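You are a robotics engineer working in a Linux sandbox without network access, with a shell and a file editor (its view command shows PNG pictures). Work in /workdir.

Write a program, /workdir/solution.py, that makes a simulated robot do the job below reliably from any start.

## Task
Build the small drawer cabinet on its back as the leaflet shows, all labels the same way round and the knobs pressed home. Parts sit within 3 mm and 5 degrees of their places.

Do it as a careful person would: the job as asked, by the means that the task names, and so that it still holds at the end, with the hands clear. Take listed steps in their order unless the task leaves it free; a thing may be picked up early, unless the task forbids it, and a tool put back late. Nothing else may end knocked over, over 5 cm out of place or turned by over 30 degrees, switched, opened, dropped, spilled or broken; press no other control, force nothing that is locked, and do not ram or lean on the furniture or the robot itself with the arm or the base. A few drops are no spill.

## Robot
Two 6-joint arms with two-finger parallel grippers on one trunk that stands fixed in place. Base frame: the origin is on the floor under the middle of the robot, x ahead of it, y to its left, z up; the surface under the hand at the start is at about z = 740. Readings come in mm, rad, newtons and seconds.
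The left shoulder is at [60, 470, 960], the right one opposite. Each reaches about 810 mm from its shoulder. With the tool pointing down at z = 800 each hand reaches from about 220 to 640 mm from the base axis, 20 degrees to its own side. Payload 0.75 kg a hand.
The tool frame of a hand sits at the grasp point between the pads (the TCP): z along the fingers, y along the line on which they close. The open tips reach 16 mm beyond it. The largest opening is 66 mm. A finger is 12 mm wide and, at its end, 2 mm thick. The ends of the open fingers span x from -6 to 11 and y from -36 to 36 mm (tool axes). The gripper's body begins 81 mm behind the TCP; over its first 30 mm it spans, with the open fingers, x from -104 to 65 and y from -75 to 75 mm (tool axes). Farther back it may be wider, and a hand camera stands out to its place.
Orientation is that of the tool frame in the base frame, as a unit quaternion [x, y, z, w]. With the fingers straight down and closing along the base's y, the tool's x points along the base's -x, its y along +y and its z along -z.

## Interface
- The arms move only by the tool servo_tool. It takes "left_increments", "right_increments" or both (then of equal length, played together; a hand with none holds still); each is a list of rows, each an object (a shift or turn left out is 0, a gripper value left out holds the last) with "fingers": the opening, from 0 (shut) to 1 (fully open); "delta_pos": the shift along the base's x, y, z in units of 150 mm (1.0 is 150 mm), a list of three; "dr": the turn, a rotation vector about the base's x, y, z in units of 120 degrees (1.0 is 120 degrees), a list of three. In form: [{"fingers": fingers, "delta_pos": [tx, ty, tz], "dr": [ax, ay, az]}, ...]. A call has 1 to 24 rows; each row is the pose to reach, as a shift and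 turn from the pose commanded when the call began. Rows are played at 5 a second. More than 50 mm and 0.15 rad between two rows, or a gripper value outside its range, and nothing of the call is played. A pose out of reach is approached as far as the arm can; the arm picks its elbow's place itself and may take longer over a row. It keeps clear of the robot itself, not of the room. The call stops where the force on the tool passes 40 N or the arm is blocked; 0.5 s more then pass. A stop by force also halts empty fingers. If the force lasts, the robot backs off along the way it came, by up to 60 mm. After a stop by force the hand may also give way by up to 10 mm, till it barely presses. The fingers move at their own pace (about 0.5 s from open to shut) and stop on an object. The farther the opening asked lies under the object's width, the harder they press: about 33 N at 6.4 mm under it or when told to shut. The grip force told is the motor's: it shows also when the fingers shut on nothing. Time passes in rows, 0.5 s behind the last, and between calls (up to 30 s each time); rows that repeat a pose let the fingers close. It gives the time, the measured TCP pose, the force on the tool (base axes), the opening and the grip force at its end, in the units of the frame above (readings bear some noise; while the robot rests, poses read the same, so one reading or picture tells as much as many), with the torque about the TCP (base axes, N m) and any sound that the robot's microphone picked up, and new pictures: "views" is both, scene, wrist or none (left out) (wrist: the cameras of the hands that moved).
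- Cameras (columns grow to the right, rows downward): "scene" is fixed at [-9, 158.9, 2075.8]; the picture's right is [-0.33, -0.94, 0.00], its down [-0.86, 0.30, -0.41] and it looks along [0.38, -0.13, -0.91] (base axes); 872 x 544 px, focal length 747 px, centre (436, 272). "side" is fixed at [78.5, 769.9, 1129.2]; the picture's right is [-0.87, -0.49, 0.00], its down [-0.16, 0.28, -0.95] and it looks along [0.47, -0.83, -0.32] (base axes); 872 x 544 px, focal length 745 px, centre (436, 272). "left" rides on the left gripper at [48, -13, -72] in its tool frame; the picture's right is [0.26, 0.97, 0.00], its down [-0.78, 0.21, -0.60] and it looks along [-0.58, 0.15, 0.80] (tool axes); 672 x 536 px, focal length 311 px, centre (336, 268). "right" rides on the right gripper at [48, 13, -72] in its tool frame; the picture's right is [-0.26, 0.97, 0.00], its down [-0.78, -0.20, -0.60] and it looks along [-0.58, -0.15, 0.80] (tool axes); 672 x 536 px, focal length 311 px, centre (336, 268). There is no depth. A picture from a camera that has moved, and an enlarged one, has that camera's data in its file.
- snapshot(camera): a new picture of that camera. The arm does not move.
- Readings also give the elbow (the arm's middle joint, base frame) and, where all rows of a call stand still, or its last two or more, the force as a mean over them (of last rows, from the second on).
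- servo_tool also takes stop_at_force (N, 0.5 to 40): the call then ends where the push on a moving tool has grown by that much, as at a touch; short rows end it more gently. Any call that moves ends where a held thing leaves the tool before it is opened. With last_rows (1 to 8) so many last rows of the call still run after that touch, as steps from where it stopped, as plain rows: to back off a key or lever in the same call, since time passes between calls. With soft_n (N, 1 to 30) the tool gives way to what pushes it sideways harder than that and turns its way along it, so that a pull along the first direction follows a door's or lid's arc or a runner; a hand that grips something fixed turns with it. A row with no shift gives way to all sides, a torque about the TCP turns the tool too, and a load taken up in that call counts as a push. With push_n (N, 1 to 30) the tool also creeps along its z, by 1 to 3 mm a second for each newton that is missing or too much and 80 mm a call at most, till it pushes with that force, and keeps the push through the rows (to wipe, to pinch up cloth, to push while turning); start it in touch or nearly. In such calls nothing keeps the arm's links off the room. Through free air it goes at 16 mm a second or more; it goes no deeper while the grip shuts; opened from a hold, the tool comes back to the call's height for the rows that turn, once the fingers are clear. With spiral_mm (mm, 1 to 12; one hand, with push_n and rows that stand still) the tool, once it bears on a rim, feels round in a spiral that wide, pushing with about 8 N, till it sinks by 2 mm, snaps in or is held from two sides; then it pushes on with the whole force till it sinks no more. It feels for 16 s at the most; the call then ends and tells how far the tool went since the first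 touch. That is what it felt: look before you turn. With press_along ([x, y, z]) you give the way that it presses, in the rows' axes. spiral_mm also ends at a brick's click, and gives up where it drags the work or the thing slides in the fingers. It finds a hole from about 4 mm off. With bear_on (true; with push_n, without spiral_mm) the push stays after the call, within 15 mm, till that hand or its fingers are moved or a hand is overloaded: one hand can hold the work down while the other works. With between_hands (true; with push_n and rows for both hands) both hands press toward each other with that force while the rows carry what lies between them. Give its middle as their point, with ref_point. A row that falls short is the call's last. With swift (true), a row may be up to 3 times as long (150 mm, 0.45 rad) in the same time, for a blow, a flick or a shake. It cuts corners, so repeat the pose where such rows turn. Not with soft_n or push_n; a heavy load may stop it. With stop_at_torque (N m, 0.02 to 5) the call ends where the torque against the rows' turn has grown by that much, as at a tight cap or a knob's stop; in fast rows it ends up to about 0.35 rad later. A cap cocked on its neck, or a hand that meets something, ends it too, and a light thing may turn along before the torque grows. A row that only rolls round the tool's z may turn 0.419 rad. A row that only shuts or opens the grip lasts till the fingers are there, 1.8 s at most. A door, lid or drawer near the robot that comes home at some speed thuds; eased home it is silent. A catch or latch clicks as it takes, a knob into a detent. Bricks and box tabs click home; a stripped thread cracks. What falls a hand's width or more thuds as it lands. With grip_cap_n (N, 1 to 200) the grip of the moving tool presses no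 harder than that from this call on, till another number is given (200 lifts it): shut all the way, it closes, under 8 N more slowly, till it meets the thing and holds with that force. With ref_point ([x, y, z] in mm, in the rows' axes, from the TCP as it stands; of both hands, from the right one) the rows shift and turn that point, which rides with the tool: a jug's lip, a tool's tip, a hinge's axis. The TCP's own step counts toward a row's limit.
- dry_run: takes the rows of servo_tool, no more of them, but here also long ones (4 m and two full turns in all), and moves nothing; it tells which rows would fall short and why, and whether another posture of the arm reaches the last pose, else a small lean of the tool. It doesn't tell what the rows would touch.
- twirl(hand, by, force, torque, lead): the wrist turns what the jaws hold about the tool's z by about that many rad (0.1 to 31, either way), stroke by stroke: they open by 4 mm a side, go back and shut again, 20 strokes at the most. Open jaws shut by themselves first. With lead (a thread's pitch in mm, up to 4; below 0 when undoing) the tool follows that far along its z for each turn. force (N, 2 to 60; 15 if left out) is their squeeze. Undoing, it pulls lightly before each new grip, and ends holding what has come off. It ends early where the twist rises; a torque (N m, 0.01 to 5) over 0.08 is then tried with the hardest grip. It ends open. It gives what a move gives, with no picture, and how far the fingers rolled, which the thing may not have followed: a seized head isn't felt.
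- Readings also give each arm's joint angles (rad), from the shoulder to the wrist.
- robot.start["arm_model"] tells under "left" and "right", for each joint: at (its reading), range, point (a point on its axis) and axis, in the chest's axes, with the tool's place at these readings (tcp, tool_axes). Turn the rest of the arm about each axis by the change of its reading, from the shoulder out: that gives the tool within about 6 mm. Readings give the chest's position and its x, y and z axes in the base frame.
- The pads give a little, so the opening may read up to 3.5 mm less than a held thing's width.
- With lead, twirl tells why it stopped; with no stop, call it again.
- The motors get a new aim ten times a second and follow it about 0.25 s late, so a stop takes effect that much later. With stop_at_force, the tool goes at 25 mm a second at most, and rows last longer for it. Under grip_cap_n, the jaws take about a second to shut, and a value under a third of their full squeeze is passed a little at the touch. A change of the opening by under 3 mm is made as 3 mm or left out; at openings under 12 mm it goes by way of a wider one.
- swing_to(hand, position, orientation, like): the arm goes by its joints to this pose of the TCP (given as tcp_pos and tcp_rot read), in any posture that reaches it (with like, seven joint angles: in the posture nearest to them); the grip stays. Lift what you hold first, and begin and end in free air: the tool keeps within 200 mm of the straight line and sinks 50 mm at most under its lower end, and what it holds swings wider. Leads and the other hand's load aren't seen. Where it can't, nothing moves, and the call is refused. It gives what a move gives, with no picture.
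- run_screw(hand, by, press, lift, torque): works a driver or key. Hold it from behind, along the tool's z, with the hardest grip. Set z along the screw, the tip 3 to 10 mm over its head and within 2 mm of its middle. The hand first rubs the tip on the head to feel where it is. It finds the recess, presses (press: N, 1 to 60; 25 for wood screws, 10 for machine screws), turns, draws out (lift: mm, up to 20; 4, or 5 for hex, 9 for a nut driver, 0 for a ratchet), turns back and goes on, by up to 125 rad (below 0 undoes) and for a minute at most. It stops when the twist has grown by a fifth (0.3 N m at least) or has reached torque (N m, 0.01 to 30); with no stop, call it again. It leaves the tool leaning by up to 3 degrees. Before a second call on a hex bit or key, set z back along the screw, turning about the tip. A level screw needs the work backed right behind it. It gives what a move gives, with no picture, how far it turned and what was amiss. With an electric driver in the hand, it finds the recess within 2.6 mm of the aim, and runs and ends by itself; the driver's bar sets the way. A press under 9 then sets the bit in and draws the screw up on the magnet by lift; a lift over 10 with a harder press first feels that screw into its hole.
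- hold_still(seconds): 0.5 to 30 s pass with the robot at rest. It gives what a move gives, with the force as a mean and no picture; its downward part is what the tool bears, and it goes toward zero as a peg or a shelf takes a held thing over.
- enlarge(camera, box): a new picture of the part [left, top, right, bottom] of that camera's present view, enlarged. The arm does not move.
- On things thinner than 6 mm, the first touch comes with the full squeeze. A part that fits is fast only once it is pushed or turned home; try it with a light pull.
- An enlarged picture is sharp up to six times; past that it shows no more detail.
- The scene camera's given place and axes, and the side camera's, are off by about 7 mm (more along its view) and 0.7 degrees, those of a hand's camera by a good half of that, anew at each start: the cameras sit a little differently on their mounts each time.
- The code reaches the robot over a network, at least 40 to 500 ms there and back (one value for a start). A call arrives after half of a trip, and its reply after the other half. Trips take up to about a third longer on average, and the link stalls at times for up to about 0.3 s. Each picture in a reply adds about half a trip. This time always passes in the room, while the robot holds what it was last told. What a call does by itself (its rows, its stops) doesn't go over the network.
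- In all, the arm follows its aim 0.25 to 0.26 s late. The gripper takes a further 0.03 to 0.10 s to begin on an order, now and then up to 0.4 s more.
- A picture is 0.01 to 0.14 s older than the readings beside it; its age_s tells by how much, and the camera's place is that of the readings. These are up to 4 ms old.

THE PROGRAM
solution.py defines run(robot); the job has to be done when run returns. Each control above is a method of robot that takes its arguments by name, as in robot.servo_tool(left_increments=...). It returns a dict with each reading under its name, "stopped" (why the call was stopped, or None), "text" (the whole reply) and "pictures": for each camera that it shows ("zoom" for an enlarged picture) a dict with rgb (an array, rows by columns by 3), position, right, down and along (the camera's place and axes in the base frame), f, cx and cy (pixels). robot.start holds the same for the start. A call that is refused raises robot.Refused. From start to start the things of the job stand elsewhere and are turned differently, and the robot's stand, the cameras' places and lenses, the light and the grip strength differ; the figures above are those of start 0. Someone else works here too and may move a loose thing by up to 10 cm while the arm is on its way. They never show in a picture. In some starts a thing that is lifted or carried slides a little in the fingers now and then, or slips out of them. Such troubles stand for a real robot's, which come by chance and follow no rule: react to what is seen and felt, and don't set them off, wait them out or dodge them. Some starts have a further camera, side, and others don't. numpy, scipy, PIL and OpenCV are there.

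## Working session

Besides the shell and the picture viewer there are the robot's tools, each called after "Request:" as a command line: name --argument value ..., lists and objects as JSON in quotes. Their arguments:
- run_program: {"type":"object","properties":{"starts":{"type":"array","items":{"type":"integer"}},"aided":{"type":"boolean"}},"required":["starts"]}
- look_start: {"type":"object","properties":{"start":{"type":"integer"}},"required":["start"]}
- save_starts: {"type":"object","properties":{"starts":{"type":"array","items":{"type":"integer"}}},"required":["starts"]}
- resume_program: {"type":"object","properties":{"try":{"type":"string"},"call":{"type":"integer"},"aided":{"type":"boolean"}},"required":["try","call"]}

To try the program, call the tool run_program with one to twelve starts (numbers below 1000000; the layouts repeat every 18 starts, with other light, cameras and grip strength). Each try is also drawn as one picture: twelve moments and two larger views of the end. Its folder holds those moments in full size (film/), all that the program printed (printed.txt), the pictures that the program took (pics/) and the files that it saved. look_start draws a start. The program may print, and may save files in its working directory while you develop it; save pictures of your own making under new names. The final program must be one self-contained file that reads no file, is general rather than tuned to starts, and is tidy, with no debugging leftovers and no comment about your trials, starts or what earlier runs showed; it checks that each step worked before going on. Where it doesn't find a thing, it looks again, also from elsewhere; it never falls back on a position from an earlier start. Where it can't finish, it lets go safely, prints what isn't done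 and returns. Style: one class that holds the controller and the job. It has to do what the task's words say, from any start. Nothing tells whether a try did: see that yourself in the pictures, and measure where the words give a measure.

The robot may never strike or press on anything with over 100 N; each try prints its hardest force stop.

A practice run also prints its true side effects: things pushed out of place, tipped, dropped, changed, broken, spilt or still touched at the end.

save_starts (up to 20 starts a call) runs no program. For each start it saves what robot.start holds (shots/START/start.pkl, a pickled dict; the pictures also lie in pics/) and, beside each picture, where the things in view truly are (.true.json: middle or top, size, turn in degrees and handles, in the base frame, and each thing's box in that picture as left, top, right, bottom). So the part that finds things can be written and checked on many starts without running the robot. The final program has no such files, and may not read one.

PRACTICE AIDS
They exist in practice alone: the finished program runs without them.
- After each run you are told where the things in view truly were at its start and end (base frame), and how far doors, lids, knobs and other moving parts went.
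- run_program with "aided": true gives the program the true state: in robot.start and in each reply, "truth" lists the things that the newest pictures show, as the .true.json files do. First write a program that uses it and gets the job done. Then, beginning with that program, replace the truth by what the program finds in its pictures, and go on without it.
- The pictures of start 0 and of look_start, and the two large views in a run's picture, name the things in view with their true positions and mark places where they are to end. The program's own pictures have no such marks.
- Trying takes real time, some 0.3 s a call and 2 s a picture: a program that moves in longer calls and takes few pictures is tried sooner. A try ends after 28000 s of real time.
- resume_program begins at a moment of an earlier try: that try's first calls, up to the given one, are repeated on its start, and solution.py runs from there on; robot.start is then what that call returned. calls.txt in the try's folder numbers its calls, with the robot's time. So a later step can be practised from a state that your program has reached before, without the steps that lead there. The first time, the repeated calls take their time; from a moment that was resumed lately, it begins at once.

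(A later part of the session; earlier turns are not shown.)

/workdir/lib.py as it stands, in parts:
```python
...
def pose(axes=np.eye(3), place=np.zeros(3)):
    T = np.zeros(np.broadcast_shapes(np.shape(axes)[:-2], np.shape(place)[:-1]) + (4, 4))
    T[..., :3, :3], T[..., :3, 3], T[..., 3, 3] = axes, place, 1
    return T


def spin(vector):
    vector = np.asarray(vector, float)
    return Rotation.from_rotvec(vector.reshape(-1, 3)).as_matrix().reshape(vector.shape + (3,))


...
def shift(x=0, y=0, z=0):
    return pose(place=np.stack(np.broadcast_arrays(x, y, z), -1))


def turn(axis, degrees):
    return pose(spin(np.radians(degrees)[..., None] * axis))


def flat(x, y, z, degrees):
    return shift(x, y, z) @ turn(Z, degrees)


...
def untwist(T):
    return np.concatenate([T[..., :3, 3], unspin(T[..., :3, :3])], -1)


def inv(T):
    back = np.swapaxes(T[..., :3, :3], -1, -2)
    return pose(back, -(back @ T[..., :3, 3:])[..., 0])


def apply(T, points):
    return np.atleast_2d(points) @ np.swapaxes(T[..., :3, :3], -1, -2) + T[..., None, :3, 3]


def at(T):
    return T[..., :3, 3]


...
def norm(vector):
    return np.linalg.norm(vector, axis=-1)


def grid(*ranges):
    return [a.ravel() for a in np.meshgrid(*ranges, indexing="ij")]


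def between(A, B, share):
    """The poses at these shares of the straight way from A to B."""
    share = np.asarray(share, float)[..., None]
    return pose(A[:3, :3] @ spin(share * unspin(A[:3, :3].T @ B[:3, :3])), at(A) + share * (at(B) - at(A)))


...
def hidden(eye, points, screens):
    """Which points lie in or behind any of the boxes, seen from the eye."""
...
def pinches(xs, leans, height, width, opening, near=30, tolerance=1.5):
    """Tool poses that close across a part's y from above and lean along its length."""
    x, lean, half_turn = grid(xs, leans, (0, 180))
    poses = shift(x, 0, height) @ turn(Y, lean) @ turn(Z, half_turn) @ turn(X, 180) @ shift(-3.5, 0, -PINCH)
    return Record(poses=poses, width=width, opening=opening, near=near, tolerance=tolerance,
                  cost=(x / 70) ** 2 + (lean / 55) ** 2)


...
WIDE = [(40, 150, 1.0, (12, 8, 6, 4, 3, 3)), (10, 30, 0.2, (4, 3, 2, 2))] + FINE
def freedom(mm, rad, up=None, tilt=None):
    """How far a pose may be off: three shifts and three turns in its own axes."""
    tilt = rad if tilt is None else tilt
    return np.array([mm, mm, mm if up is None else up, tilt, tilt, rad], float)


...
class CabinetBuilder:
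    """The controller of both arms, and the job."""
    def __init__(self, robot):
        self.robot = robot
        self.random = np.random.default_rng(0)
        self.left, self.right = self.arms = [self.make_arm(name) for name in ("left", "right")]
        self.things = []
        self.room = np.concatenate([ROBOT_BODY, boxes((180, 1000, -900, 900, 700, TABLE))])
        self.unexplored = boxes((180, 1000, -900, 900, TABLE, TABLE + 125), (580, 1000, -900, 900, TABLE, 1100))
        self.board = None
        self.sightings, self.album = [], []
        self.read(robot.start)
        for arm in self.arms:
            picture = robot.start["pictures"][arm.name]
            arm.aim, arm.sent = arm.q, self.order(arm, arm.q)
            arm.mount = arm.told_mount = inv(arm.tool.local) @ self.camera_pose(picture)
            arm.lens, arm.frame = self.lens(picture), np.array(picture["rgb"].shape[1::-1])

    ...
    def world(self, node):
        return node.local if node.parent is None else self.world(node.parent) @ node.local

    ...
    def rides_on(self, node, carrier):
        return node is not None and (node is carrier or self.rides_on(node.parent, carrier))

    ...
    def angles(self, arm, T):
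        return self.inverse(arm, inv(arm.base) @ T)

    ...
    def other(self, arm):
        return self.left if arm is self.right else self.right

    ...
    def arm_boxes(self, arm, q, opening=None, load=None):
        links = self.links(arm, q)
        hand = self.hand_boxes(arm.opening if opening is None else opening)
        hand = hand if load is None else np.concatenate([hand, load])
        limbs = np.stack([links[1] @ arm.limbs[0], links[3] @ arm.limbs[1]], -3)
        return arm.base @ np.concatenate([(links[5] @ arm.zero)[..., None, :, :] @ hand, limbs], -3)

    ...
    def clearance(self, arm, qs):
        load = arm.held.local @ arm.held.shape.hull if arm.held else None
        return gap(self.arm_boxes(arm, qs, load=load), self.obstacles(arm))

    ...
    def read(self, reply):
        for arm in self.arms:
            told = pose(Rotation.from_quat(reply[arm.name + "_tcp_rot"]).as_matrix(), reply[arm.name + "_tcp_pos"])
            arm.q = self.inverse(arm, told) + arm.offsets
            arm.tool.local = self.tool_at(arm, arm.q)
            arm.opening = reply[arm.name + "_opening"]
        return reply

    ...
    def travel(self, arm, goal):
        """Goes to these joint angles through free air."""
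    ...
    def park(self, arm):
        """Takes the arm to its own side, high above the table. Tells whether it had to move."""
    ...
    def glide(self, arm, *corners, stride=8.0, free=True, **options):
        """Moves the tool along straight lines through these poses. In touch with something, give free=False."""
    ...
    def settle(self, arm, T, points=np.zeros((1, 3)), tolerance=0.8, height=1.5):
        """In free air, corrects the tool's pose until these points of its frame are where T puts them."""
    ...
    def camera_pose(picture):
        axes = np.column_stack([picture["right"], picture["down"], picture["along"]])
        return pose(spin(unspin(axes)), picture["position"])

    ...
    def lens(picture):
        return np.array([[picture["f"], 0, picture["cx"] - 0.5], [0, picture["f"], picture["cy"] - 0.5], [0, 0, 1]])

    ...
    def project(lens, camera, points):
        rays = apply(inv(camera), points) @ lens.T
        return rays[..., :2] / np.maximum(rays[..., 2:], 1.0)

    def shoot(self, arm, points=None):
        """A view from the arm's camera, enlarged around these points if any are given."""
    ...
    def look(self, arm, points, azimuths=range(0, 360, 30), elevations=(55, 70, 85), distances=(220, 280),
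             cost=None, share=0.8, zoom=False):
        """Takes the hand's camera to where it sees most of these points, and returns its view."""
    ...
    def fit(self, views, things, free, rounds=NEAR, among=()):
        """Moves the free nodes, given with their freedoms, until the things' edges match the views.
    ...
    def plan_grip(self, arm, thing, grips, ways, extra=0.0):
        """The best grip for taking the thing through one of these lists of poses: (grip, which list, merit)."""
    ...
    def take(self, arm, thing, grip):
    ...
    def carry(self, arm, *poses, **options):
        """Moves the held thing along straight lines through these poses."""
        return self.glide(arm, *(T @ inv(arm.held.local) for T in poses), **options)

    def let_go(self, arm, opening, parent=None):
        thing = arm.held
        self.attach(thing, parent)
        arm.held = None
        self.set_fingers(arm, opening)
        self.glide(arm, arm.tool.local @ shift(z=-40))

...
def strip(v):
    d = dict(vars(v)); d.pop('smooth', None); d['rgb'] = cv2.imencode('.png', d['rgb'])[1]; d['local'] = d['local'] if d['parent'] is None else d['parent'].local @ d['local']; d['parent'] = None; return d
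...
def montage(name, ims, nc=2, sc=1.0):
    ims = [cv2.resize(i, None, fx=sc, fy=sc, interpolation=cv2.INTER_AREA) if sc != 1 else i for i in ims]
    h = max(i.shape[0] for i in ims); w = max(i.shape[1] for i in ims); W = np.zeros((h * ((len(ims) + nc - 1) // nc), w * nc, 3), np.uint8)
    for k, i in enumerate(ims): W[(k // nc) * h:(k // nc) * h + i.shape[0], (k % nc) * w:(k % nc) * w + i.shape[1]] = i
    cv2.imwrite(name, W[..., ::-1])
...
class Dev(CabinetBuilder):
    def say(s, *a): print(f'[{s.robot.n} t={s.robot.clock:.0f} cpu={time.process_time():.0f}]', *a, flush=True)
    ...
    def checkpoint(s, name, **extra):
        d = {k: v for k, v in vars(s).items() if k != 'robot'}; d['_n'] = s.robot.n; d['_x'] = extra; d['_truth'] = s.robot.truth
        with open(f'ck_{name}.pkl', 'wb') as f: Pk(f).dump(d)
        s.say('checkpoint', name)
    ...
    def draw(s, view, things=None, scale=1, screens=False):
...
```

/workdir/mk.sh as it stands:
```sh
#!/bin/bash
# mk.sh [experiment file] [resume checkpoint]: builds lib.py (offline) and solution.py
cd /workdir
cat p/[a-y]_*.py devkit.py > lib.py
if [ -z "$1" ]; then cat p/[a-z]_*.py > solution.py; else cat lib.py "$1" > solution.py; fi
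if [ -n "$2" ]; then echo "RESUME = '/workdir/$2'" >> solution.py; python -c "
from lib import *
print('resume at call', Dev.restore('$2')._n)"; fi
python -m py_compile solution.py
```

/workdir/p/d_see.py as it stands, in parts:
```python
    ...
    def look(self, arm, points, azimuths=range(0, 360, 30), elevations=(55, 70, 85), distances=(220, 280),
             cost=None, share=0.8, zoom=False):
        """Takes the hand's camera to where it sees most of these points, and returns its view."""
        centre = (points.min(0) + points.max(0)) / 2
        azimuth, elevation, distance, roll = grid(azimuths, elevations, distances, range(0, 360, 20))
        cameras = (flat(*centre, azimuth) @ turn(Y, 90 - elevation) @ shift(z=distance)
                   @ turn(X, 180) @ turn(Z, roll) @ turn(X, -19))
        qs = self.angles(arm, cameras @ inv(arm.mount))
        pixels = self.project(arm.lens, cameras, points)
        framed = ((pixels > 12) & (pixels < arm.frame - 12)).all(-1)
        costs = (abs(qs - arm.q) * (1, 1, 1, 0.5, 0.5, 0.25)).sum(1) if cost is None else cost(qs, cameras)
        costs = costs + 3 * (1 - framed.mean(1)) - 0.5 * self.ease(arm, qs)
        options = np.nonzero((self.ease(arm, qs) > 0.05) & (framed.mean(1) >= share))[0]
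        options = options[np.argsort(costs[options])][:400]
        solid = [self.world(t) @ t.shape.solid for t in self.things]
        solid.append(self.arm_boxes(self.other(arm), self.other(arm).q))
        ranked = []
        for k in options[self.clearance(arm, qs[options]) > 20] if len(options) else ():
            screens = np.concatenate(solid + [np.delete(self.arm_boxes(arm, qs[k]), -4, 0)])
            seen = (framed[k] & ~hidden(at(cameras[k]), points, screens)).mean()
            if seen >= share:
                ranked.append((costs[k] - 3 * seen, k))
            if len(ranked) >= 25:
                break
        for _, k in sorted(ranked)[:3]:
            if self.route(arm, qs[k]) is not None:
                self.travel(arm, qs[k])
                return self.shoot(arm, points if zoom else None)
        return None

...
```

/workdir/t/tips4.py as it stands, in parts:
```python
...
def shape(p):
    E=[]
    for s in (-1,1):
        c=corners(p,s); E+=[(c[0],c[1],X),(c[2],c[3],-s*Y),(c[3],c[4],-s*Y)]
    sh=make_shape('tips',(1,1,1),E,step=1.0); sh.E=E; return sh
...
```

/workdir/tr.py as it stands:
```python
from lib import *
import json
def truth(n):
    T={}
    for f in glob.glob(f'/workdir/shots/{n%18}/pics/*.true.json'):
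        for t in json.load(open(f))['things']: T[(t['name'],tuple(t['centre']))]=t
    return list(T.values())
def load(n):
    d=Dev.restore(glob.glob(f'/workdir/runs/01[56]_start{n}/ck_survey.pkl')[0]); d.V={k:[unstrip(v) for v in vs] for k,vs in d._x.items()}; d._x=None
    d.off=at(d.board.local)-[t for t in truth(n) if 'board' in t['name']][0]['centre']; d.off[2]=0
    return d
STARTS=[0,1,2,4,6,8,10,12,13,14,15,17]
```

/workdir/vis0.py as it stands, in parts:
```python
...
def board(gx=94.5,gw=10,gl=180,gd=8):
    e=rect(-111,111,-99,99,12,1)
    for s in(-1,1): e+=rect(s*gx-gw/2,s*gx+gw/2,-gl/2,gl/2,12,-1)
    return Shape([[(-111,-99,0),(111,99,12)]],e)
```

View /workdir/runs/022_start3/e2.png

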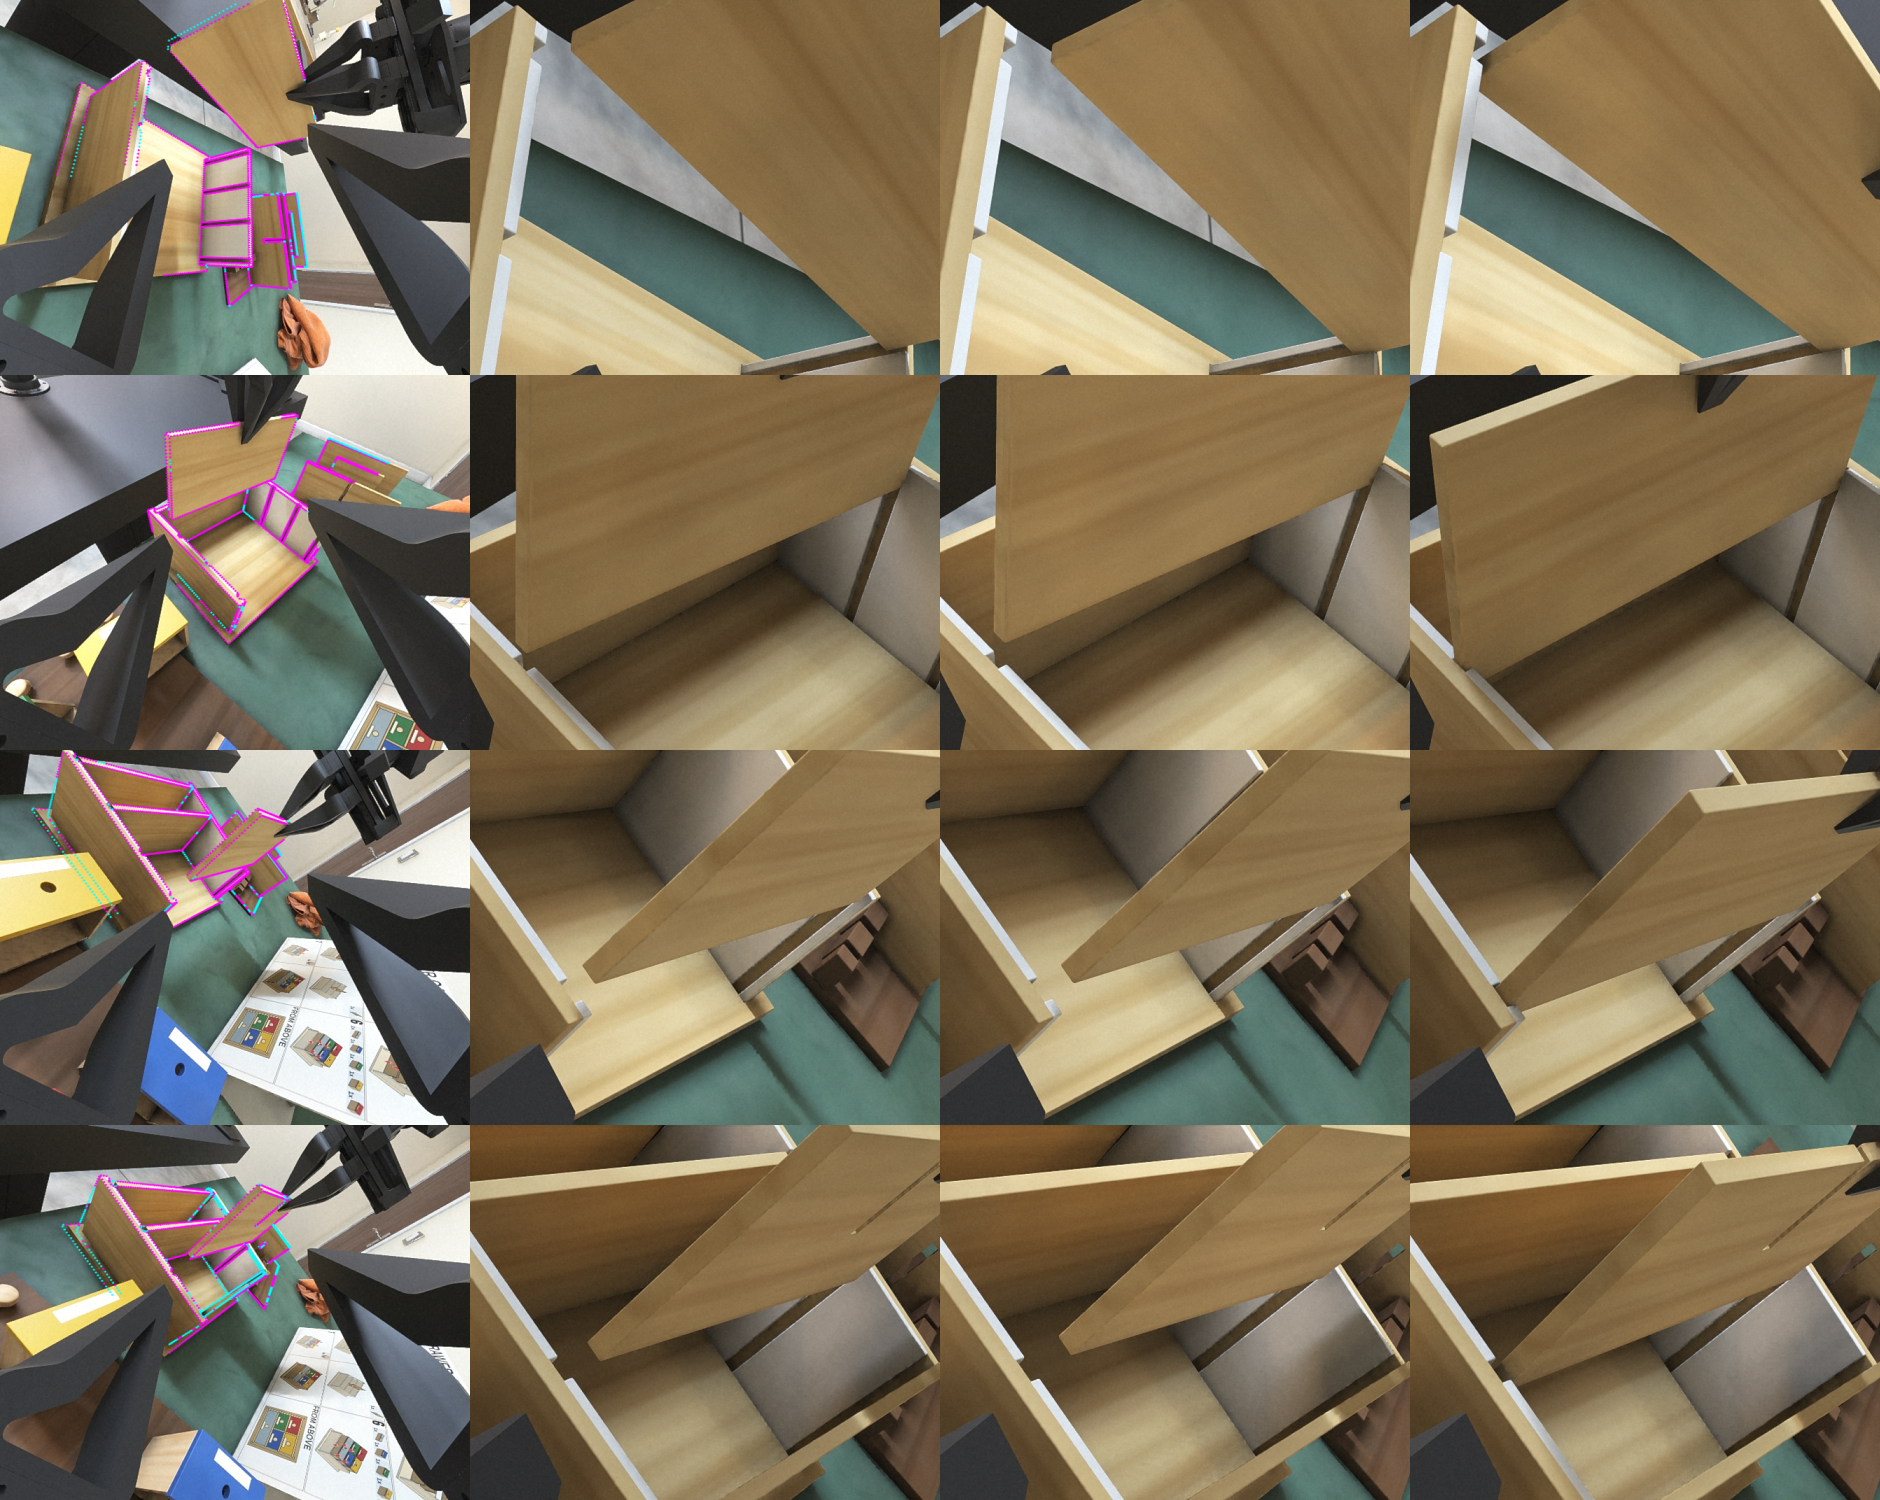

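```bash
cd /workdir
cat > x/e6.py <<'E'
def rel(d,t,home): return untwist(inv(d.board.local@home)@d.world(t))*[1,1,1,57.3,57.3,57.3]
def watch(d, arm, target):
    thing, observer = arm.held, d.other(arm)
    cabinet = [t for t in d.things if d.rides_on(t, d.board)]
    outside = thing.shape.size / 2 + 1.5
    rim = np.array([(x, y, 0) for x in np.linspace(-1, 1, 7) for y in (-1, 1)]) * outside
    points = np.concatenate([apply(d.world(thing), np.concatenate([rim, rim + Z * 40])), apply(target, rim)])
    views=[]
    for k in range(2):
        used=[at(v.local)-at(target) for v in views]
        def cost(qs,cameras):
            ways=at(cameras)-at(target); ways/=norm(ways)[:,None]
            return 0.2*abs(qs-observer.q).sum(1)+sum(6*np.maximum(ways@u/norm(u),0.5) for u in used)
        view = d.look(observer, points, azimuths=range(0,360,20), elevations=(20, 30, 40,50), distances=(200, 240, 290), share=0.4, cost=cost, zoom=True)
        if view:
            d.fit([view],cabinet,[(view,freedom(3,0.008))],WIDE); views.append(view)
    d.fit(views,[thing],[(thing,freedom(3,0.02))],WIDE)
    own=d.shoot(arm)
    d.fit(views+[own],[thing]+cabinet,[(thing,freedom(2,0.01)),(d.board,freedom(2,0.008,1.5,0.003))]+[(v,freedom(2,0.006)) for v in views])
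    return views+[own]
def swayed(d,arm,poses,pivot,sways):
    wrist=apply(inv(arm.held.local),(0,0,-200))[0]
    axis=(pivot-wrist)/norm(pivot-wrist)
    lever=np.cross(axis,-pivot*(1,1,0)-wrist)[1]
    about=pose(place=wrist)
    return poses@about@pose(spin(np.outer(sways,axis)/lever))@inv(about)
def experiment(d):
    L,R=d.left,d.right; ims=[]; rng=np.random.default_rng(1)
    for p,y in ((0,-81),(3,-27),(6,81),(2,27)):
        t=d.panels[p]
        def place(s,x,za,zb):
            return shift(s*x,0,88+(za+zb)/2)@turn(Y,s*np.degrees((zb-za)/187))
        homes=[flat(0,y,12,a) for a in (0,180)]
        xs=[x for x in range(-40,41,10) if p!=2 or abs(x)>15]
        grip,w,merit=d.plan_grip(L,t,pinches(xs,range(-35,36,5),88-14,6,22),d.board.local@np.array(homes)[:,None]@np.array([shift(z=95),shift(z=45),shift()]))
        d.say(at(grip.pose),grip.pose[:3,2],merit,w); home=homes[w]; s=1
        d.take(L,t,grip)
        d.glide(L,shift(z=60)@L.tool.local)
        d.travel(L,d.angles(L,d.board.local@home@place(s,-1.2,20,26)@inv(t.local)))
        d.carry(L,d.board.local@home@place(s,-1.2,7,16))
        before=t.local; V=watch(d,L,d.board.local@home@shift(z=89))
        d.say('in hand',untwist(inv(before)@t.local)*[1,1,1,57,57,57],t.match,d.board.match,[round(v.zoom,1) for v in V])
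        ims+=[d.draw(v) for v in V]
        H=d.board.local@home; A=s*93.5*X
        ends=lambda: apply(inv(H)@d.world(t),[A,-A])-[A,-A]-88*Z
        for trial in range(3):
            off=flat(0,rng.normal()*.7*(trial<2),0,rng.normal()*.3*(trial<2)); out=[]
            for pivot,P0,P1,P2,i in ((-A,place(s,-1.2,2,11),place(s,-1.2,-2.5,6.5),place(s,-1.2,-5,4),0),(A,place(s,1.2,-6,2),place(s,1.2,-8,-2.5),place(s,1.2,-9,-5),1)):
                P0,P1,P2=H@off@P0,H@off@P1,H@off@P2
                d.carry(L,P0,stride=2,free=i==0)
                if i==0: d.settle(L,P0@inv(t.local),apply(t.local,[A,-A]),0.6,1)
                e0=ends()[i]; k=np.arange(1,21)
                d.carry(L,*swayed(d,L,between(P0,P1,k/20),pivot,1.8*np.sin(k*np.pi/4)),P2,free=False); e1=ends()[i]
                ys=[]
                for a in (2.5,-2.5):
                    d.carry(L,*swayed(d,L,P2,pivot,[a/2,a]),free=False); ys.append(ends()[i][1])
                d.say('AB'[i],'off',apply(off,[A,-A])[i,1].round(1),'start',e0,'after',e1,'travel',np.array(ys))
            d.carry(L,H@place(s,0,-10,-10),H@place(s,0,-30,-30),stride=3,free=False)
            d.say('deep',ends().ravel())
            if trial<2: d.carry(L,H@place(s,0,6,6),H@place(s,-1.2,8,16),stride=5,free=False)
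        ims.append(d.draw(d.shoot(R,apply(H,[(-95,0,88),(95,0,88),(0,0,100)])),[]))
        d.carry(L,H@shift(z=30),stride=5,free=False); d.say('z30',rel(d,t,home))
        d.carry(L,H@shift(z=-1),stride=4,free=False); d.say('z-1',rel(d,t,home))
        d.let_go(L,24,d.board); t.local=home
        montage('e2.png',ims,4,0.7)
    d.checkpoint('panels')
E
./mk.sh x/e6.py runs/021_start3/ck_sides.pkl
```

```text
resume at call 124
```

Request:
resume_program --try "runs/021_start3" --call 124

```text
start 3: the program ran to its end; ended at 429 s after 82 calls; force stops 0; side effects: chest panel is still touched; picture: runs/023_start3/film.png
truly, at the start (base frame, mm): grooved back board middle [396.0, 12.0, 746.0], turned -86.0 degrees; housed side panel middle [429.0, 348.0, 796.0], turned 3.0 degrees; housed side panel middle [437.0, 205.0, 796.0], turned 3.0 degrees; slotted panel middle [435.0, 241.0, 792.0], turned 3.0 degrees; short upright middle [431.0, 312.0, 792.0], turned 3.0 degrees; plain panel middle [427.0, 384.0, 792.0], turned 3.0 degrees; plain panel middle [433.0, 276.0, 792.0], turned 3.0 degrees; plain panel middle [439.0, 169.0, 792.0], turned 3.0 degrees; red drawer box middle [496.0, -295.0, 796.0], turned 0.0 degrees; yellow drawer box middle [356.0, -193.0, 796.0], turned -100.0 degrees; green drawer box middle [374.0, -295.0, 796.0], turned 0.0 degrees; blue drawer box middle [513.0, -227.0, 796.0], turned 179.0 degrees; wide drawer box middle [439.0, -411.0, 796.0], turned 137.0 degrees; wooden knob middle [282.0, -195.0, 758.0], turned 90.0 degrees; wooden knob middle [282.0, -245.0, 758.0], turned 90.0 degrees; wooden knob middle [282.0, -295.0, 758.0], turned 90.0 degrees
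truly, at the end (base frame, mm): grooved back board middle [347.0, 5.0, 746.0], turned -101.0 degrees; housed side panel middle [364.0, 99.0, 792.0], turned 170.0 degrees; housed side panel middle [330.0, -91.0, 792.0], turned -11.0 degrees; slotted panel middle [435.0, 241.0, 792.0], turned 3.0 degrees; short upright middle [431.0, 313.0, 792.0], turned 3.0 degrees; plain panel middle [427.0, 384.0, 792.0], turned 3.0 degrees; plain panel middle [320.0, 11.0, 888.0], turned 80.0 degrees; plain panel middle [312.0, -8.0, 801.0], turned -96.0 degrees; red drawer box middle [496.0, -295.0, 796.0], turned 0.0 degrees; yellow drawer box middle [356.0, -193.0, 796.0], turned -100.0 degrees; green drawer box middle [374.0, -295.0, 796.0], turned 0.0 degrees; blue drawer box middle [513.0, -227.0, 796.0], turned 179.0 degrees; wide drawer box middle [439.0, -411.0, 796.0], turned 137.0 degrees; wooden knob middle [282.0, -195.0, 758.0], turned 90.0 degrees; wooden knob middle [282.0, -245.0, 758.0], turned 90.0 degrees; wooden knob middle [282.0, -295.0, 758.0], turned 90.0 degrees
[124 t=277 cpu=0] [ 3.5 -0.  86. ] [ 0.  0. -1.] 2.3 0
[136 t=302 cpu=1] in hand [-2.48 -1.49 -1.01  1.04 -0.36  0.21] 0.5876777251184834 0.85 [np.float64(2.5), np.float64(1.0)]
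[146 t=317 cpu=1] A off 0.6 start [-1.03 -0.73  2.44] after [-0.5  -0.63 -5.86] travel [-0.47 -0.99]
[150 t=326 cpu=1] B off -0.2 start [2.72 1.09 1.01] after [ 2.67 -0.44 -4.59] travel [ 2.28 -2.33]
[151 t=329 cpu=1] deep [  2.22  -0.36 -29.97   2.23   1.67 -30.03]
[162 t=347 cpu=1] A off -0.4 start [0.21 0.08 2.46] after [-0.4   0.01 -5.98] travel [ 0.16 -1.97]
[166 t=355 cpu=1] B off 0.9 start [0.98 1.16 1.2 ] after [ 2.91  1.84 -3.3 ] travel [ 2.88 -2.  ]
[167 t=358 cpu=1] deep [  1.41  -0.11 -27.93   1.41   1.08 -28.73]
[176 t=374 cpu=1] A off 0.0 start [-1.1  -0.31  2.06] after [-0.95 -0.21 -3.99] travel [ 3.26 -1.91]
[180 t=382 cpu=1] B off 0.0 start [ 1.85 -0.04  2.33] after [ 3.21  0.32 -3.56] travel [ 2.12 -2.2 ]
[181 t=385 cpu=1] deep [  3.76   1.21 -23.91   3.79   1.33 -26.79]
[183 t=387 cpu=1] z30 [ 1.96  2.04 38.36  0.16 -0.71 -0.19]
[184 t=389 cpu=1] z-1 [ 9.11 13.3  34.93  2.09 -2.94 -0.83]
[186 t=393 cpu=1] [ 3.5 -0.  86. ] [ 0.  0. -1.] 2.0961772799411618 1
[200 t=421 cpu=2] in hand [ 0.81 -0.08  0.06 -0.92  0.06 -0.3 ] 0.6854219948849105 0.9662921348314607 [np.float64(3.7), np.float64(2.7), np.float64(1.0)]
Traceback (most recent call last):
  File "solution.py", line 1060, in run
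    try: experiment(d)
         ~~~~~~~~~~^^^
  File "solution.py", line 1114, in experiment
    if i==0: d.settle(L,P0@inv(t.local),apply(t.local,[A,-A]),0.6,1)
             ~~~~~~~~^^^^^^^^^^^^^^^^^^^^^^^^^^^^^^^^^^^^^^^^^^^^^^^
  File "solution.py", line 543, in settle
    raise Setback(f"something is in the {arm.name} hand's way")
<run_path>.Setback: something is in the left hand's way
[206 t=429 cpu=2] FAILED
[206 t=429 cpu=2] checkpoint fail
```

View /workdir/runs/023_start3/e2.png

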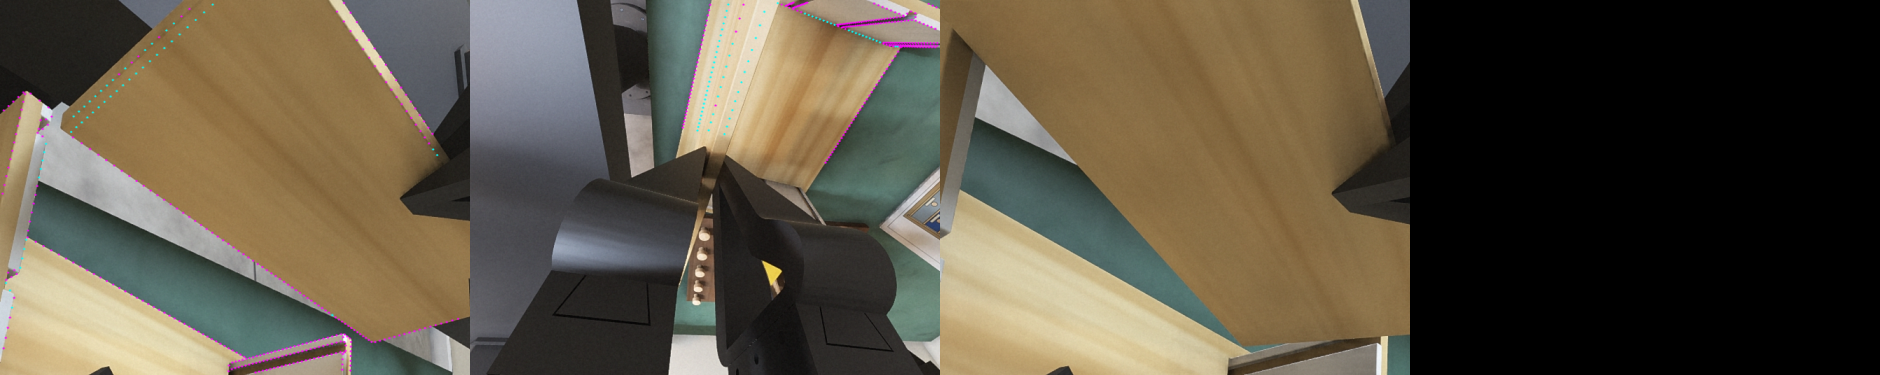

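```bash
cd /workdir; ls runs/023_start3 runs/023_start3/pics
```

```text
runs/023_start3:
calls.txt
ck_fail.pkl
e2.png
film
film.png
log.pkl
pics
printed.txt
solution.py

runs/023_start3/pics:
156_right.json
156_right.png
159_left.json
159_left.png
168_zoom.json
168_zoom.png
169_left.json
169_left.png
220_zoom.json
220_zoom.png
226_left.json
226_left.png
235_zoom.json
235_zoom.png
238_zoom.json
238_zoom.png
239_left.json
239_left.png
```

```bash
cd /workdir && python - <<'E'
import re
s=open('p/d_see.py').read()
old=s[s.index("        options = options[np.argsort(costs[options])][:400]"):s.index("        for _, k in sorted(ranked)[:3]:")]
new='''        options = options[np.argsort(costs[options])][:1500]
        solid = [self.world(t) @ t.shape.solid for t in self.things]
        solid.append(self.arm_boxes(self.other(arm), self.other(arm).q))
        ranked = []
        for some in np.array_split(options, len(options) // 50 + 1):
            if len(ranked) >= 25 or not len(some):
                break
            for k in some[self.clearance(arm, qs[some]) > 20]:
                screens = np.concatenate(solid + [np.delete(self.arm_boxes(arm, qs[k]), -4, 0)])
                seen = (framed[k] & ~hidden(at(cameras[k]), points, screens)).mean()
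                if seen >= share:
                    ranked.append((costs[k] - 3 * seen, k))
'''
s=s.replace(old,new)
open('p/d_see.py','w').write(s)
E
cat > x/e7.py <<'E'
def experiment(d):
    L,R=d.left,d.right
    t=d.panels[0]
    def place(s,x,za,zb):
        return shift(s*x,0,88+(za+zb)/2)@turn(Y,s*np.degrees((zb-za)/187))
    homes=[flat(0,-81,12,a) for a in (0,180)]
    grip,w,merit=d.plan_grip(L,t,pinches(range(-40,41,10),range(-35,36,5),88-14,6,22),d.board.local@np.array(homes)[:,None]@np.array([shift(z=95),shift(z=45),shift()]))
    before=t.local; pre=d.take(L,t,grip)
    d.glide(L,shift(z=60)@L.tool.local)
    for y in (-81,-27,81):
        home=flat(0,y,12,180*w)
        d.travel(L,d.angles(L,d.board.local@home@place(1,-1.2,20,26)@inv(t.local)))
        d.carry(L,d.board.local@home@place(1,-1.2,7,16))
        target=d.board.local@home@shift(z=89)
        rim = np.array([(x, y, 0) for x in np.linspace(-1, 1, 7) for y in (-1, 1)]) * (t.shape.size / 2 + 1.5)
        points = np.concatenate([apply(d.world(t), np.concatenate([rim, rim + Z * 40])), apply(target, rim)])
        views=[]; zs=[]
        for k in range(4):
            used=[at(v.local)-at(target) for v in views]
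            def cost(qs,cameras):
                ways=at(cameras)-at(target); ways/=norm(ways)[:,None]
                return 0.2*abs(qs-R.q).sum(1)+6*np.max([np.maximum(ways@u/norm(u),0.5) for u in used] or [0],0)
            v = d.look(R, points, azimuths=range(0,360,20), elevations=(20, 30, 40,50), distances=(200, 240, 290), share=0.4, cost=cost)
            if v: views.append(v); zs.append(d.shoot(R,points)); d.say(apply(inv(target),at(v.local)),zs[-1].zoom)
        own=d.shoot(L)
        d.checkpoint(f'h{y}',V=[strip(v) for v in views],Zs=[strip(v) for v in zs],own=strip(own),pre=strip(pre),home=home,before=before)
        d.park(R)
E
./mk.sh x/e7.py runs/021_start3/ck_sides.pkl
```

```text
resume at call 124
```

Request:
resume_program --try "runs/021_start3" --call 124

```text
start 3: the program ran to its end; ended at 332 s after 30 calls; force stops 0; side effects: chest panel is still touched; picture: runs/024_start3/film.png
truly, at the start (base frame, mm): grooved back board middle [396.0, 12.0, 746.0], turned -86.0 degrees; housed side panel middle [429.0, 348.0, 796.0], turned 3.0 degrees; housed side panel middle [437.0, 205.0, 796.0], turned 3.0 degrees; slotted panel middle [435.0, 241.0, 792.0], turned 3.0 degrees; short upright middle [431.0, 312.0, 792.0], turned 3.0 degrees; plain panel middle [427.0, 384.0, 792.0], turned 3.0 degrees; plain panel middle [433.0, 276.0, 792.0], turned 3.0 degrees; plain panel middle [439.0, 169.0, 792.0], turned 3.0 degrees; red drawer box middle [496.0, -295.0, 796.0], turned 0.0 degrees; yellow drawer box middle [356.0, -193.0, 796.0], turned -100.0 degrees; green drawer box middle [374.0, -295.0, 796.0], turned 0.0 degrees; blue drawer box middle [513.0, -227.0, 796.0], turned 179.0 degrees; wide drawer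 box middle [439.0, -411.0, 796.0], turned 137.0 degrees; wooden knob middle [282.0, -195.0, 758.0], turned 90.0 degrees; wooden knob middle [282.0, -245.0, 758.0], turned 90.0 degrees; wooden knob middle [282.0, -295.0, 758.0], turned 90.0 degrees
truly, at the end (base frame, mm): grooved back board middle [347.0, 6.0, 746.0], turned -101.0 degrees; housed side panel middle [365.0, 100.0, 792.0], turned 169.0 degrees; housed side panel middle [330.0, -88.0, 792.0], turned -11.0 degrees; slotted panel middle [435.0, 241.0, 792.0], turned 3.0 degrees; short upright middle [431.0, 313.0, 792.0], turned 3.0 degrees; plain panel middle [427.0, 384.0, 792.0], turned 3.0 degrees; plain panel middle [433.0, 277.0, 792.0], turned 3.0 degrees; plain panel middle [316.0, 8.0, 894.0], turned -100.0 degrees; red drawer box middle [496.0, -295.0, 796.0], turned 0.0 degrees; yellow drawer box middle [356.0, -193.0, 796.0], turned -100.0 degrees; green drawer box middle [374.0, -295.0, 796.0], turned 0.0 degrees; blue drawer box middle [513.0, -227.0, 796.0], turned 179.0 degrees; wide drawer box middle [439.0, -411.0, 796.0], turned 137.0 degrees; wooden knob middle [282.0, -195.0, 758.0], turned 90.0 degrees; wooden knob middle [282.0, -245.0, 758.0], turned 90.0 degrees; wooden knob middle [282.0, -295.0, 758.0], turned 90.0 degrees
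[136 t=302 cpu=1] [[159.5  135.67 146.25]] 2.4813264649066324
[140 t=310 cpu=1] [[236.58 -85.66 173.33]] 3.1999356084996777
[143 t=314 cpu=1] [[256.7   93.19 123.39]] 2.601738570508693
[146 t=315 cpu=1] [[255.99  92.96 127.19]] 2.552479072762395
[147 t=315 cpu=2] checkpoint h-81
[153 t=327 cpu=2] [[237.58  85.5  171.64]] 3.69639407598197
[154] STOPPED stopped in row 17 (right hand): the arm was blocked (upper arm on something outside); the commanded pose is now the measured one
Traceback (most recent call last):
  File "solution.py", line 1061, in run
    try: experiment(d)
         ~~~~~~~~~~^^^
  File "solution.py", line 1087, in experiment
    v = d.look(R, points, azimuths=range(0,360,20), elevations=(20, 30, 40,50), distances=(200, 240, 290), share=0.4, cost=cost)
  File "solution.py", line 616, in look
    self.travel(arm, qs[k])
    ~~~~~~~~~~~^^^^^^^^^^^^
  File "solution.py", line 504, in travel
    self.play(arm, path + [goal] * 2)
    ~~~~~~~~~^^^^^^^^^^^^^^^^^^^^^^^^
  File "solution.py", line 1032, in play
    q0=arm.q; r=CabinetBuilder.play(s, arm, path, *a, **k)
                ~~~~~~~~~~~~~~~~~~~^^^^^^^^^^^^^^^^^^^^^^^
  File "solution.py", line 450, in play
    raise Setback(f"the {arm.name} arm was stopped: {reply['stopped']}")
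<run_path>.Setback: the right arm was stopped: stopped in row 17 (right hand): the arm was blocked (upper arm on something outside); the commanded pose is now the measured one
[154 t=332 cpu=2] FAILED
[154 t=332 cpu=2] checkpoint fail
```

View /workdir/runs/024_start3/film.png

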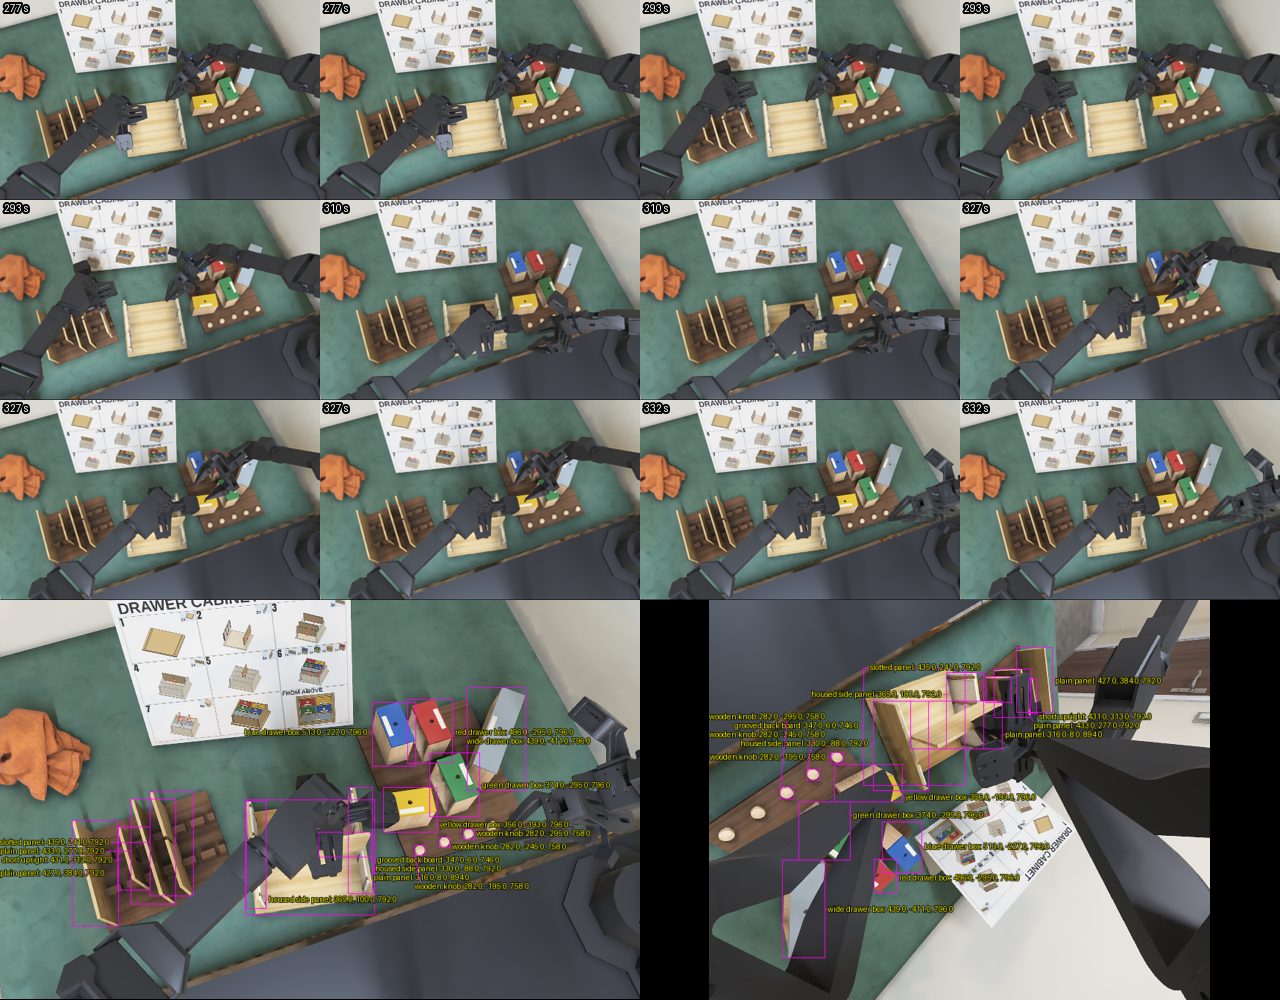

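```bash
cd /workdir && python - <<'E'
from lib import *
for r in ('023','024'):
    log=pickle.load(open(f'runs/{r}_start3/log.pkl','rb'))
    for e in log:
        x=e['r']
        if 'right_joint angles' in x and (e.get('m',{}).get('arm')=='right' or x.get('stopped')): print(r,e['n'],x['right_joint angles'],x['right_elbow'],x['right_tcp_pos'],x['right_contact_force'], (e['m']['sent']-e['m']['read'])*1e3 if 'm' in e else '')
E
grep -l "chest" runs/*/printed.txt; ls shots/3/pics
```

```text
023 134 [0.546, 0.695, 0.0, 1.349, 1.077, 1.618, -0.284] [263.1, -347.1, 1151.9] [356.0, -84.4, 935.8] [-7.6, -4.5, 0.3] [ -3.17  -6.6  -11.78   5.92   4.58  -6.04]
023 195 [0.283, 0.546, 0.0, 1.792, 1.271, 1.531, -0.586] [257.9, -412.0, 1186.0] [378.6, -178.9, 928.8] [7.8, 1.8, -2.8] [ -1.08 -27.97   1.42   9.57  -0.3   -8.57]
023 198 [1.346, 0.089, 0.0, 1.609, -0.291, 1.079, 1.304] [79.1, -386.0, 1254.0] [211.3, -37.2, 1036.3] [-1.0, 1.3, 3.7] [-5.17 -8.39  4.05 -1.1  -3.1   1.44]
024 134 [0.545, 0.696, 0.0, 1.354, 1.08, 1.614, -0.293] [262.9, -346.9, 1151.9] [356.0, -84.5, 934.2] [-5.9, -2.2, 0.1] [ -1.91  -8.55 -14.55   0.88   6.69   1.5 ]
024 138 [1.061, -0.353, 0.0, 2.443, 0.84, 0.293, -0.201] [37.2, -511.1, 1262.3] [197.8, -135.1, 984.5] [1.4, 0.5, 3.7] [ 6.37  1.53 -0.5   9.24 -7.56 -5.11]
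024 141 [0.485, 0.143, 0.0, 2.056, 1.091, 1.124, -1.677] [149.9, -422.2, 1247.9] [308.6, -158.5, 953.9] [-6.1, -2.9, -0.2] [  0.77  -4.76 -16.3    7.79   1.75   2.72]
024 144 [0.485, 0.138, 0.0, 2.053, 1.091, 1.127, -1.662] [149.0, -423.0, 1249.0] [308.9, -157.9, 957.1] [2.0, 0.8, -3.8] [  2.86 -20.41 -14.43   8.4   -0.31  -3.86]
024 148 [0.304, -0.351, 0.0, 2.1, 0.002, 1.367, 0.314] [15.0, -484.1, 1262.1] [301.7, -394.1, 1009.4] [4.0, 1.6, -0.3] [ -4.42 -12.28  -3.76  -3.27   5.81   3.77]
024 151 [0.309, 0.394, 0.0, 1.969, 1.375, 1.393, 0.089] [222.1, -417.8, 1214.0] [362.4, -171.3, 948.6] [-3.1, -1.7, 1.8] [  3.43  -0.71 -12.76   8.55   4.13  -3.08]
024 154 [0.93, -0.635, 0.0, 1.963, 0.335, 1.122, 1.047] [-18.1, -573.9, 1237.0] [183.2, -204.9, 1164.2] [0.0, -0.5, -1.4] 
runs/002_start13/printed.txt
runs/004_start0/printed.txt
000_left.json
000_left.png
000_left.true.json
000_right.json
000_right.png
000_right.true.json
000_scene.json
000_scene.png
000_scene.true.json
000_side.json
000_side.png
000_side.true.json
```

```bash
cd /workdir && cat > t/ortho.py <<'E'
import sys; sys.path.insert(0,'/workdir')
from tr import *
ims=[]
for n in range(18):
    s=pickle.load(open(f'shots/{n}/start.pkl','rb')); p=s['pictures']['scene']
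    C=CabinetBuilder.camera_pose(p); K=CabinetBuilder.lens(p)
    x,y=grid(np.arange(1000,100,-4.),np.arange(850,-850,-4.))
    px=CabinetBuilder.project(K,C,np.c_[x,y,0*x+740]).reshape(225,425,2).astype(np.float32)
    im=cv2.remap(np.asarray(p['rgb'],np.uint8),px,None,cv2.INTER_LINEAR)
    for yy in (-600,-700,-500): cv2.line(im,((850-yy)//4,0),((850-yy)//4,20),(255,0,0),1)
    for xx in (200,300,600,900): cv2.line(im,(0,(1000-xx)//4),(15,(1000-xx)//4),(255,0,0),1)
    cv2.putText(im,str(n),(20,20),0,0.7,(0,0,255),2); ims.append(im)
montage('v/ortho.png',ims,4)
E
python t/ortho.py
```

```text
(no output)
```

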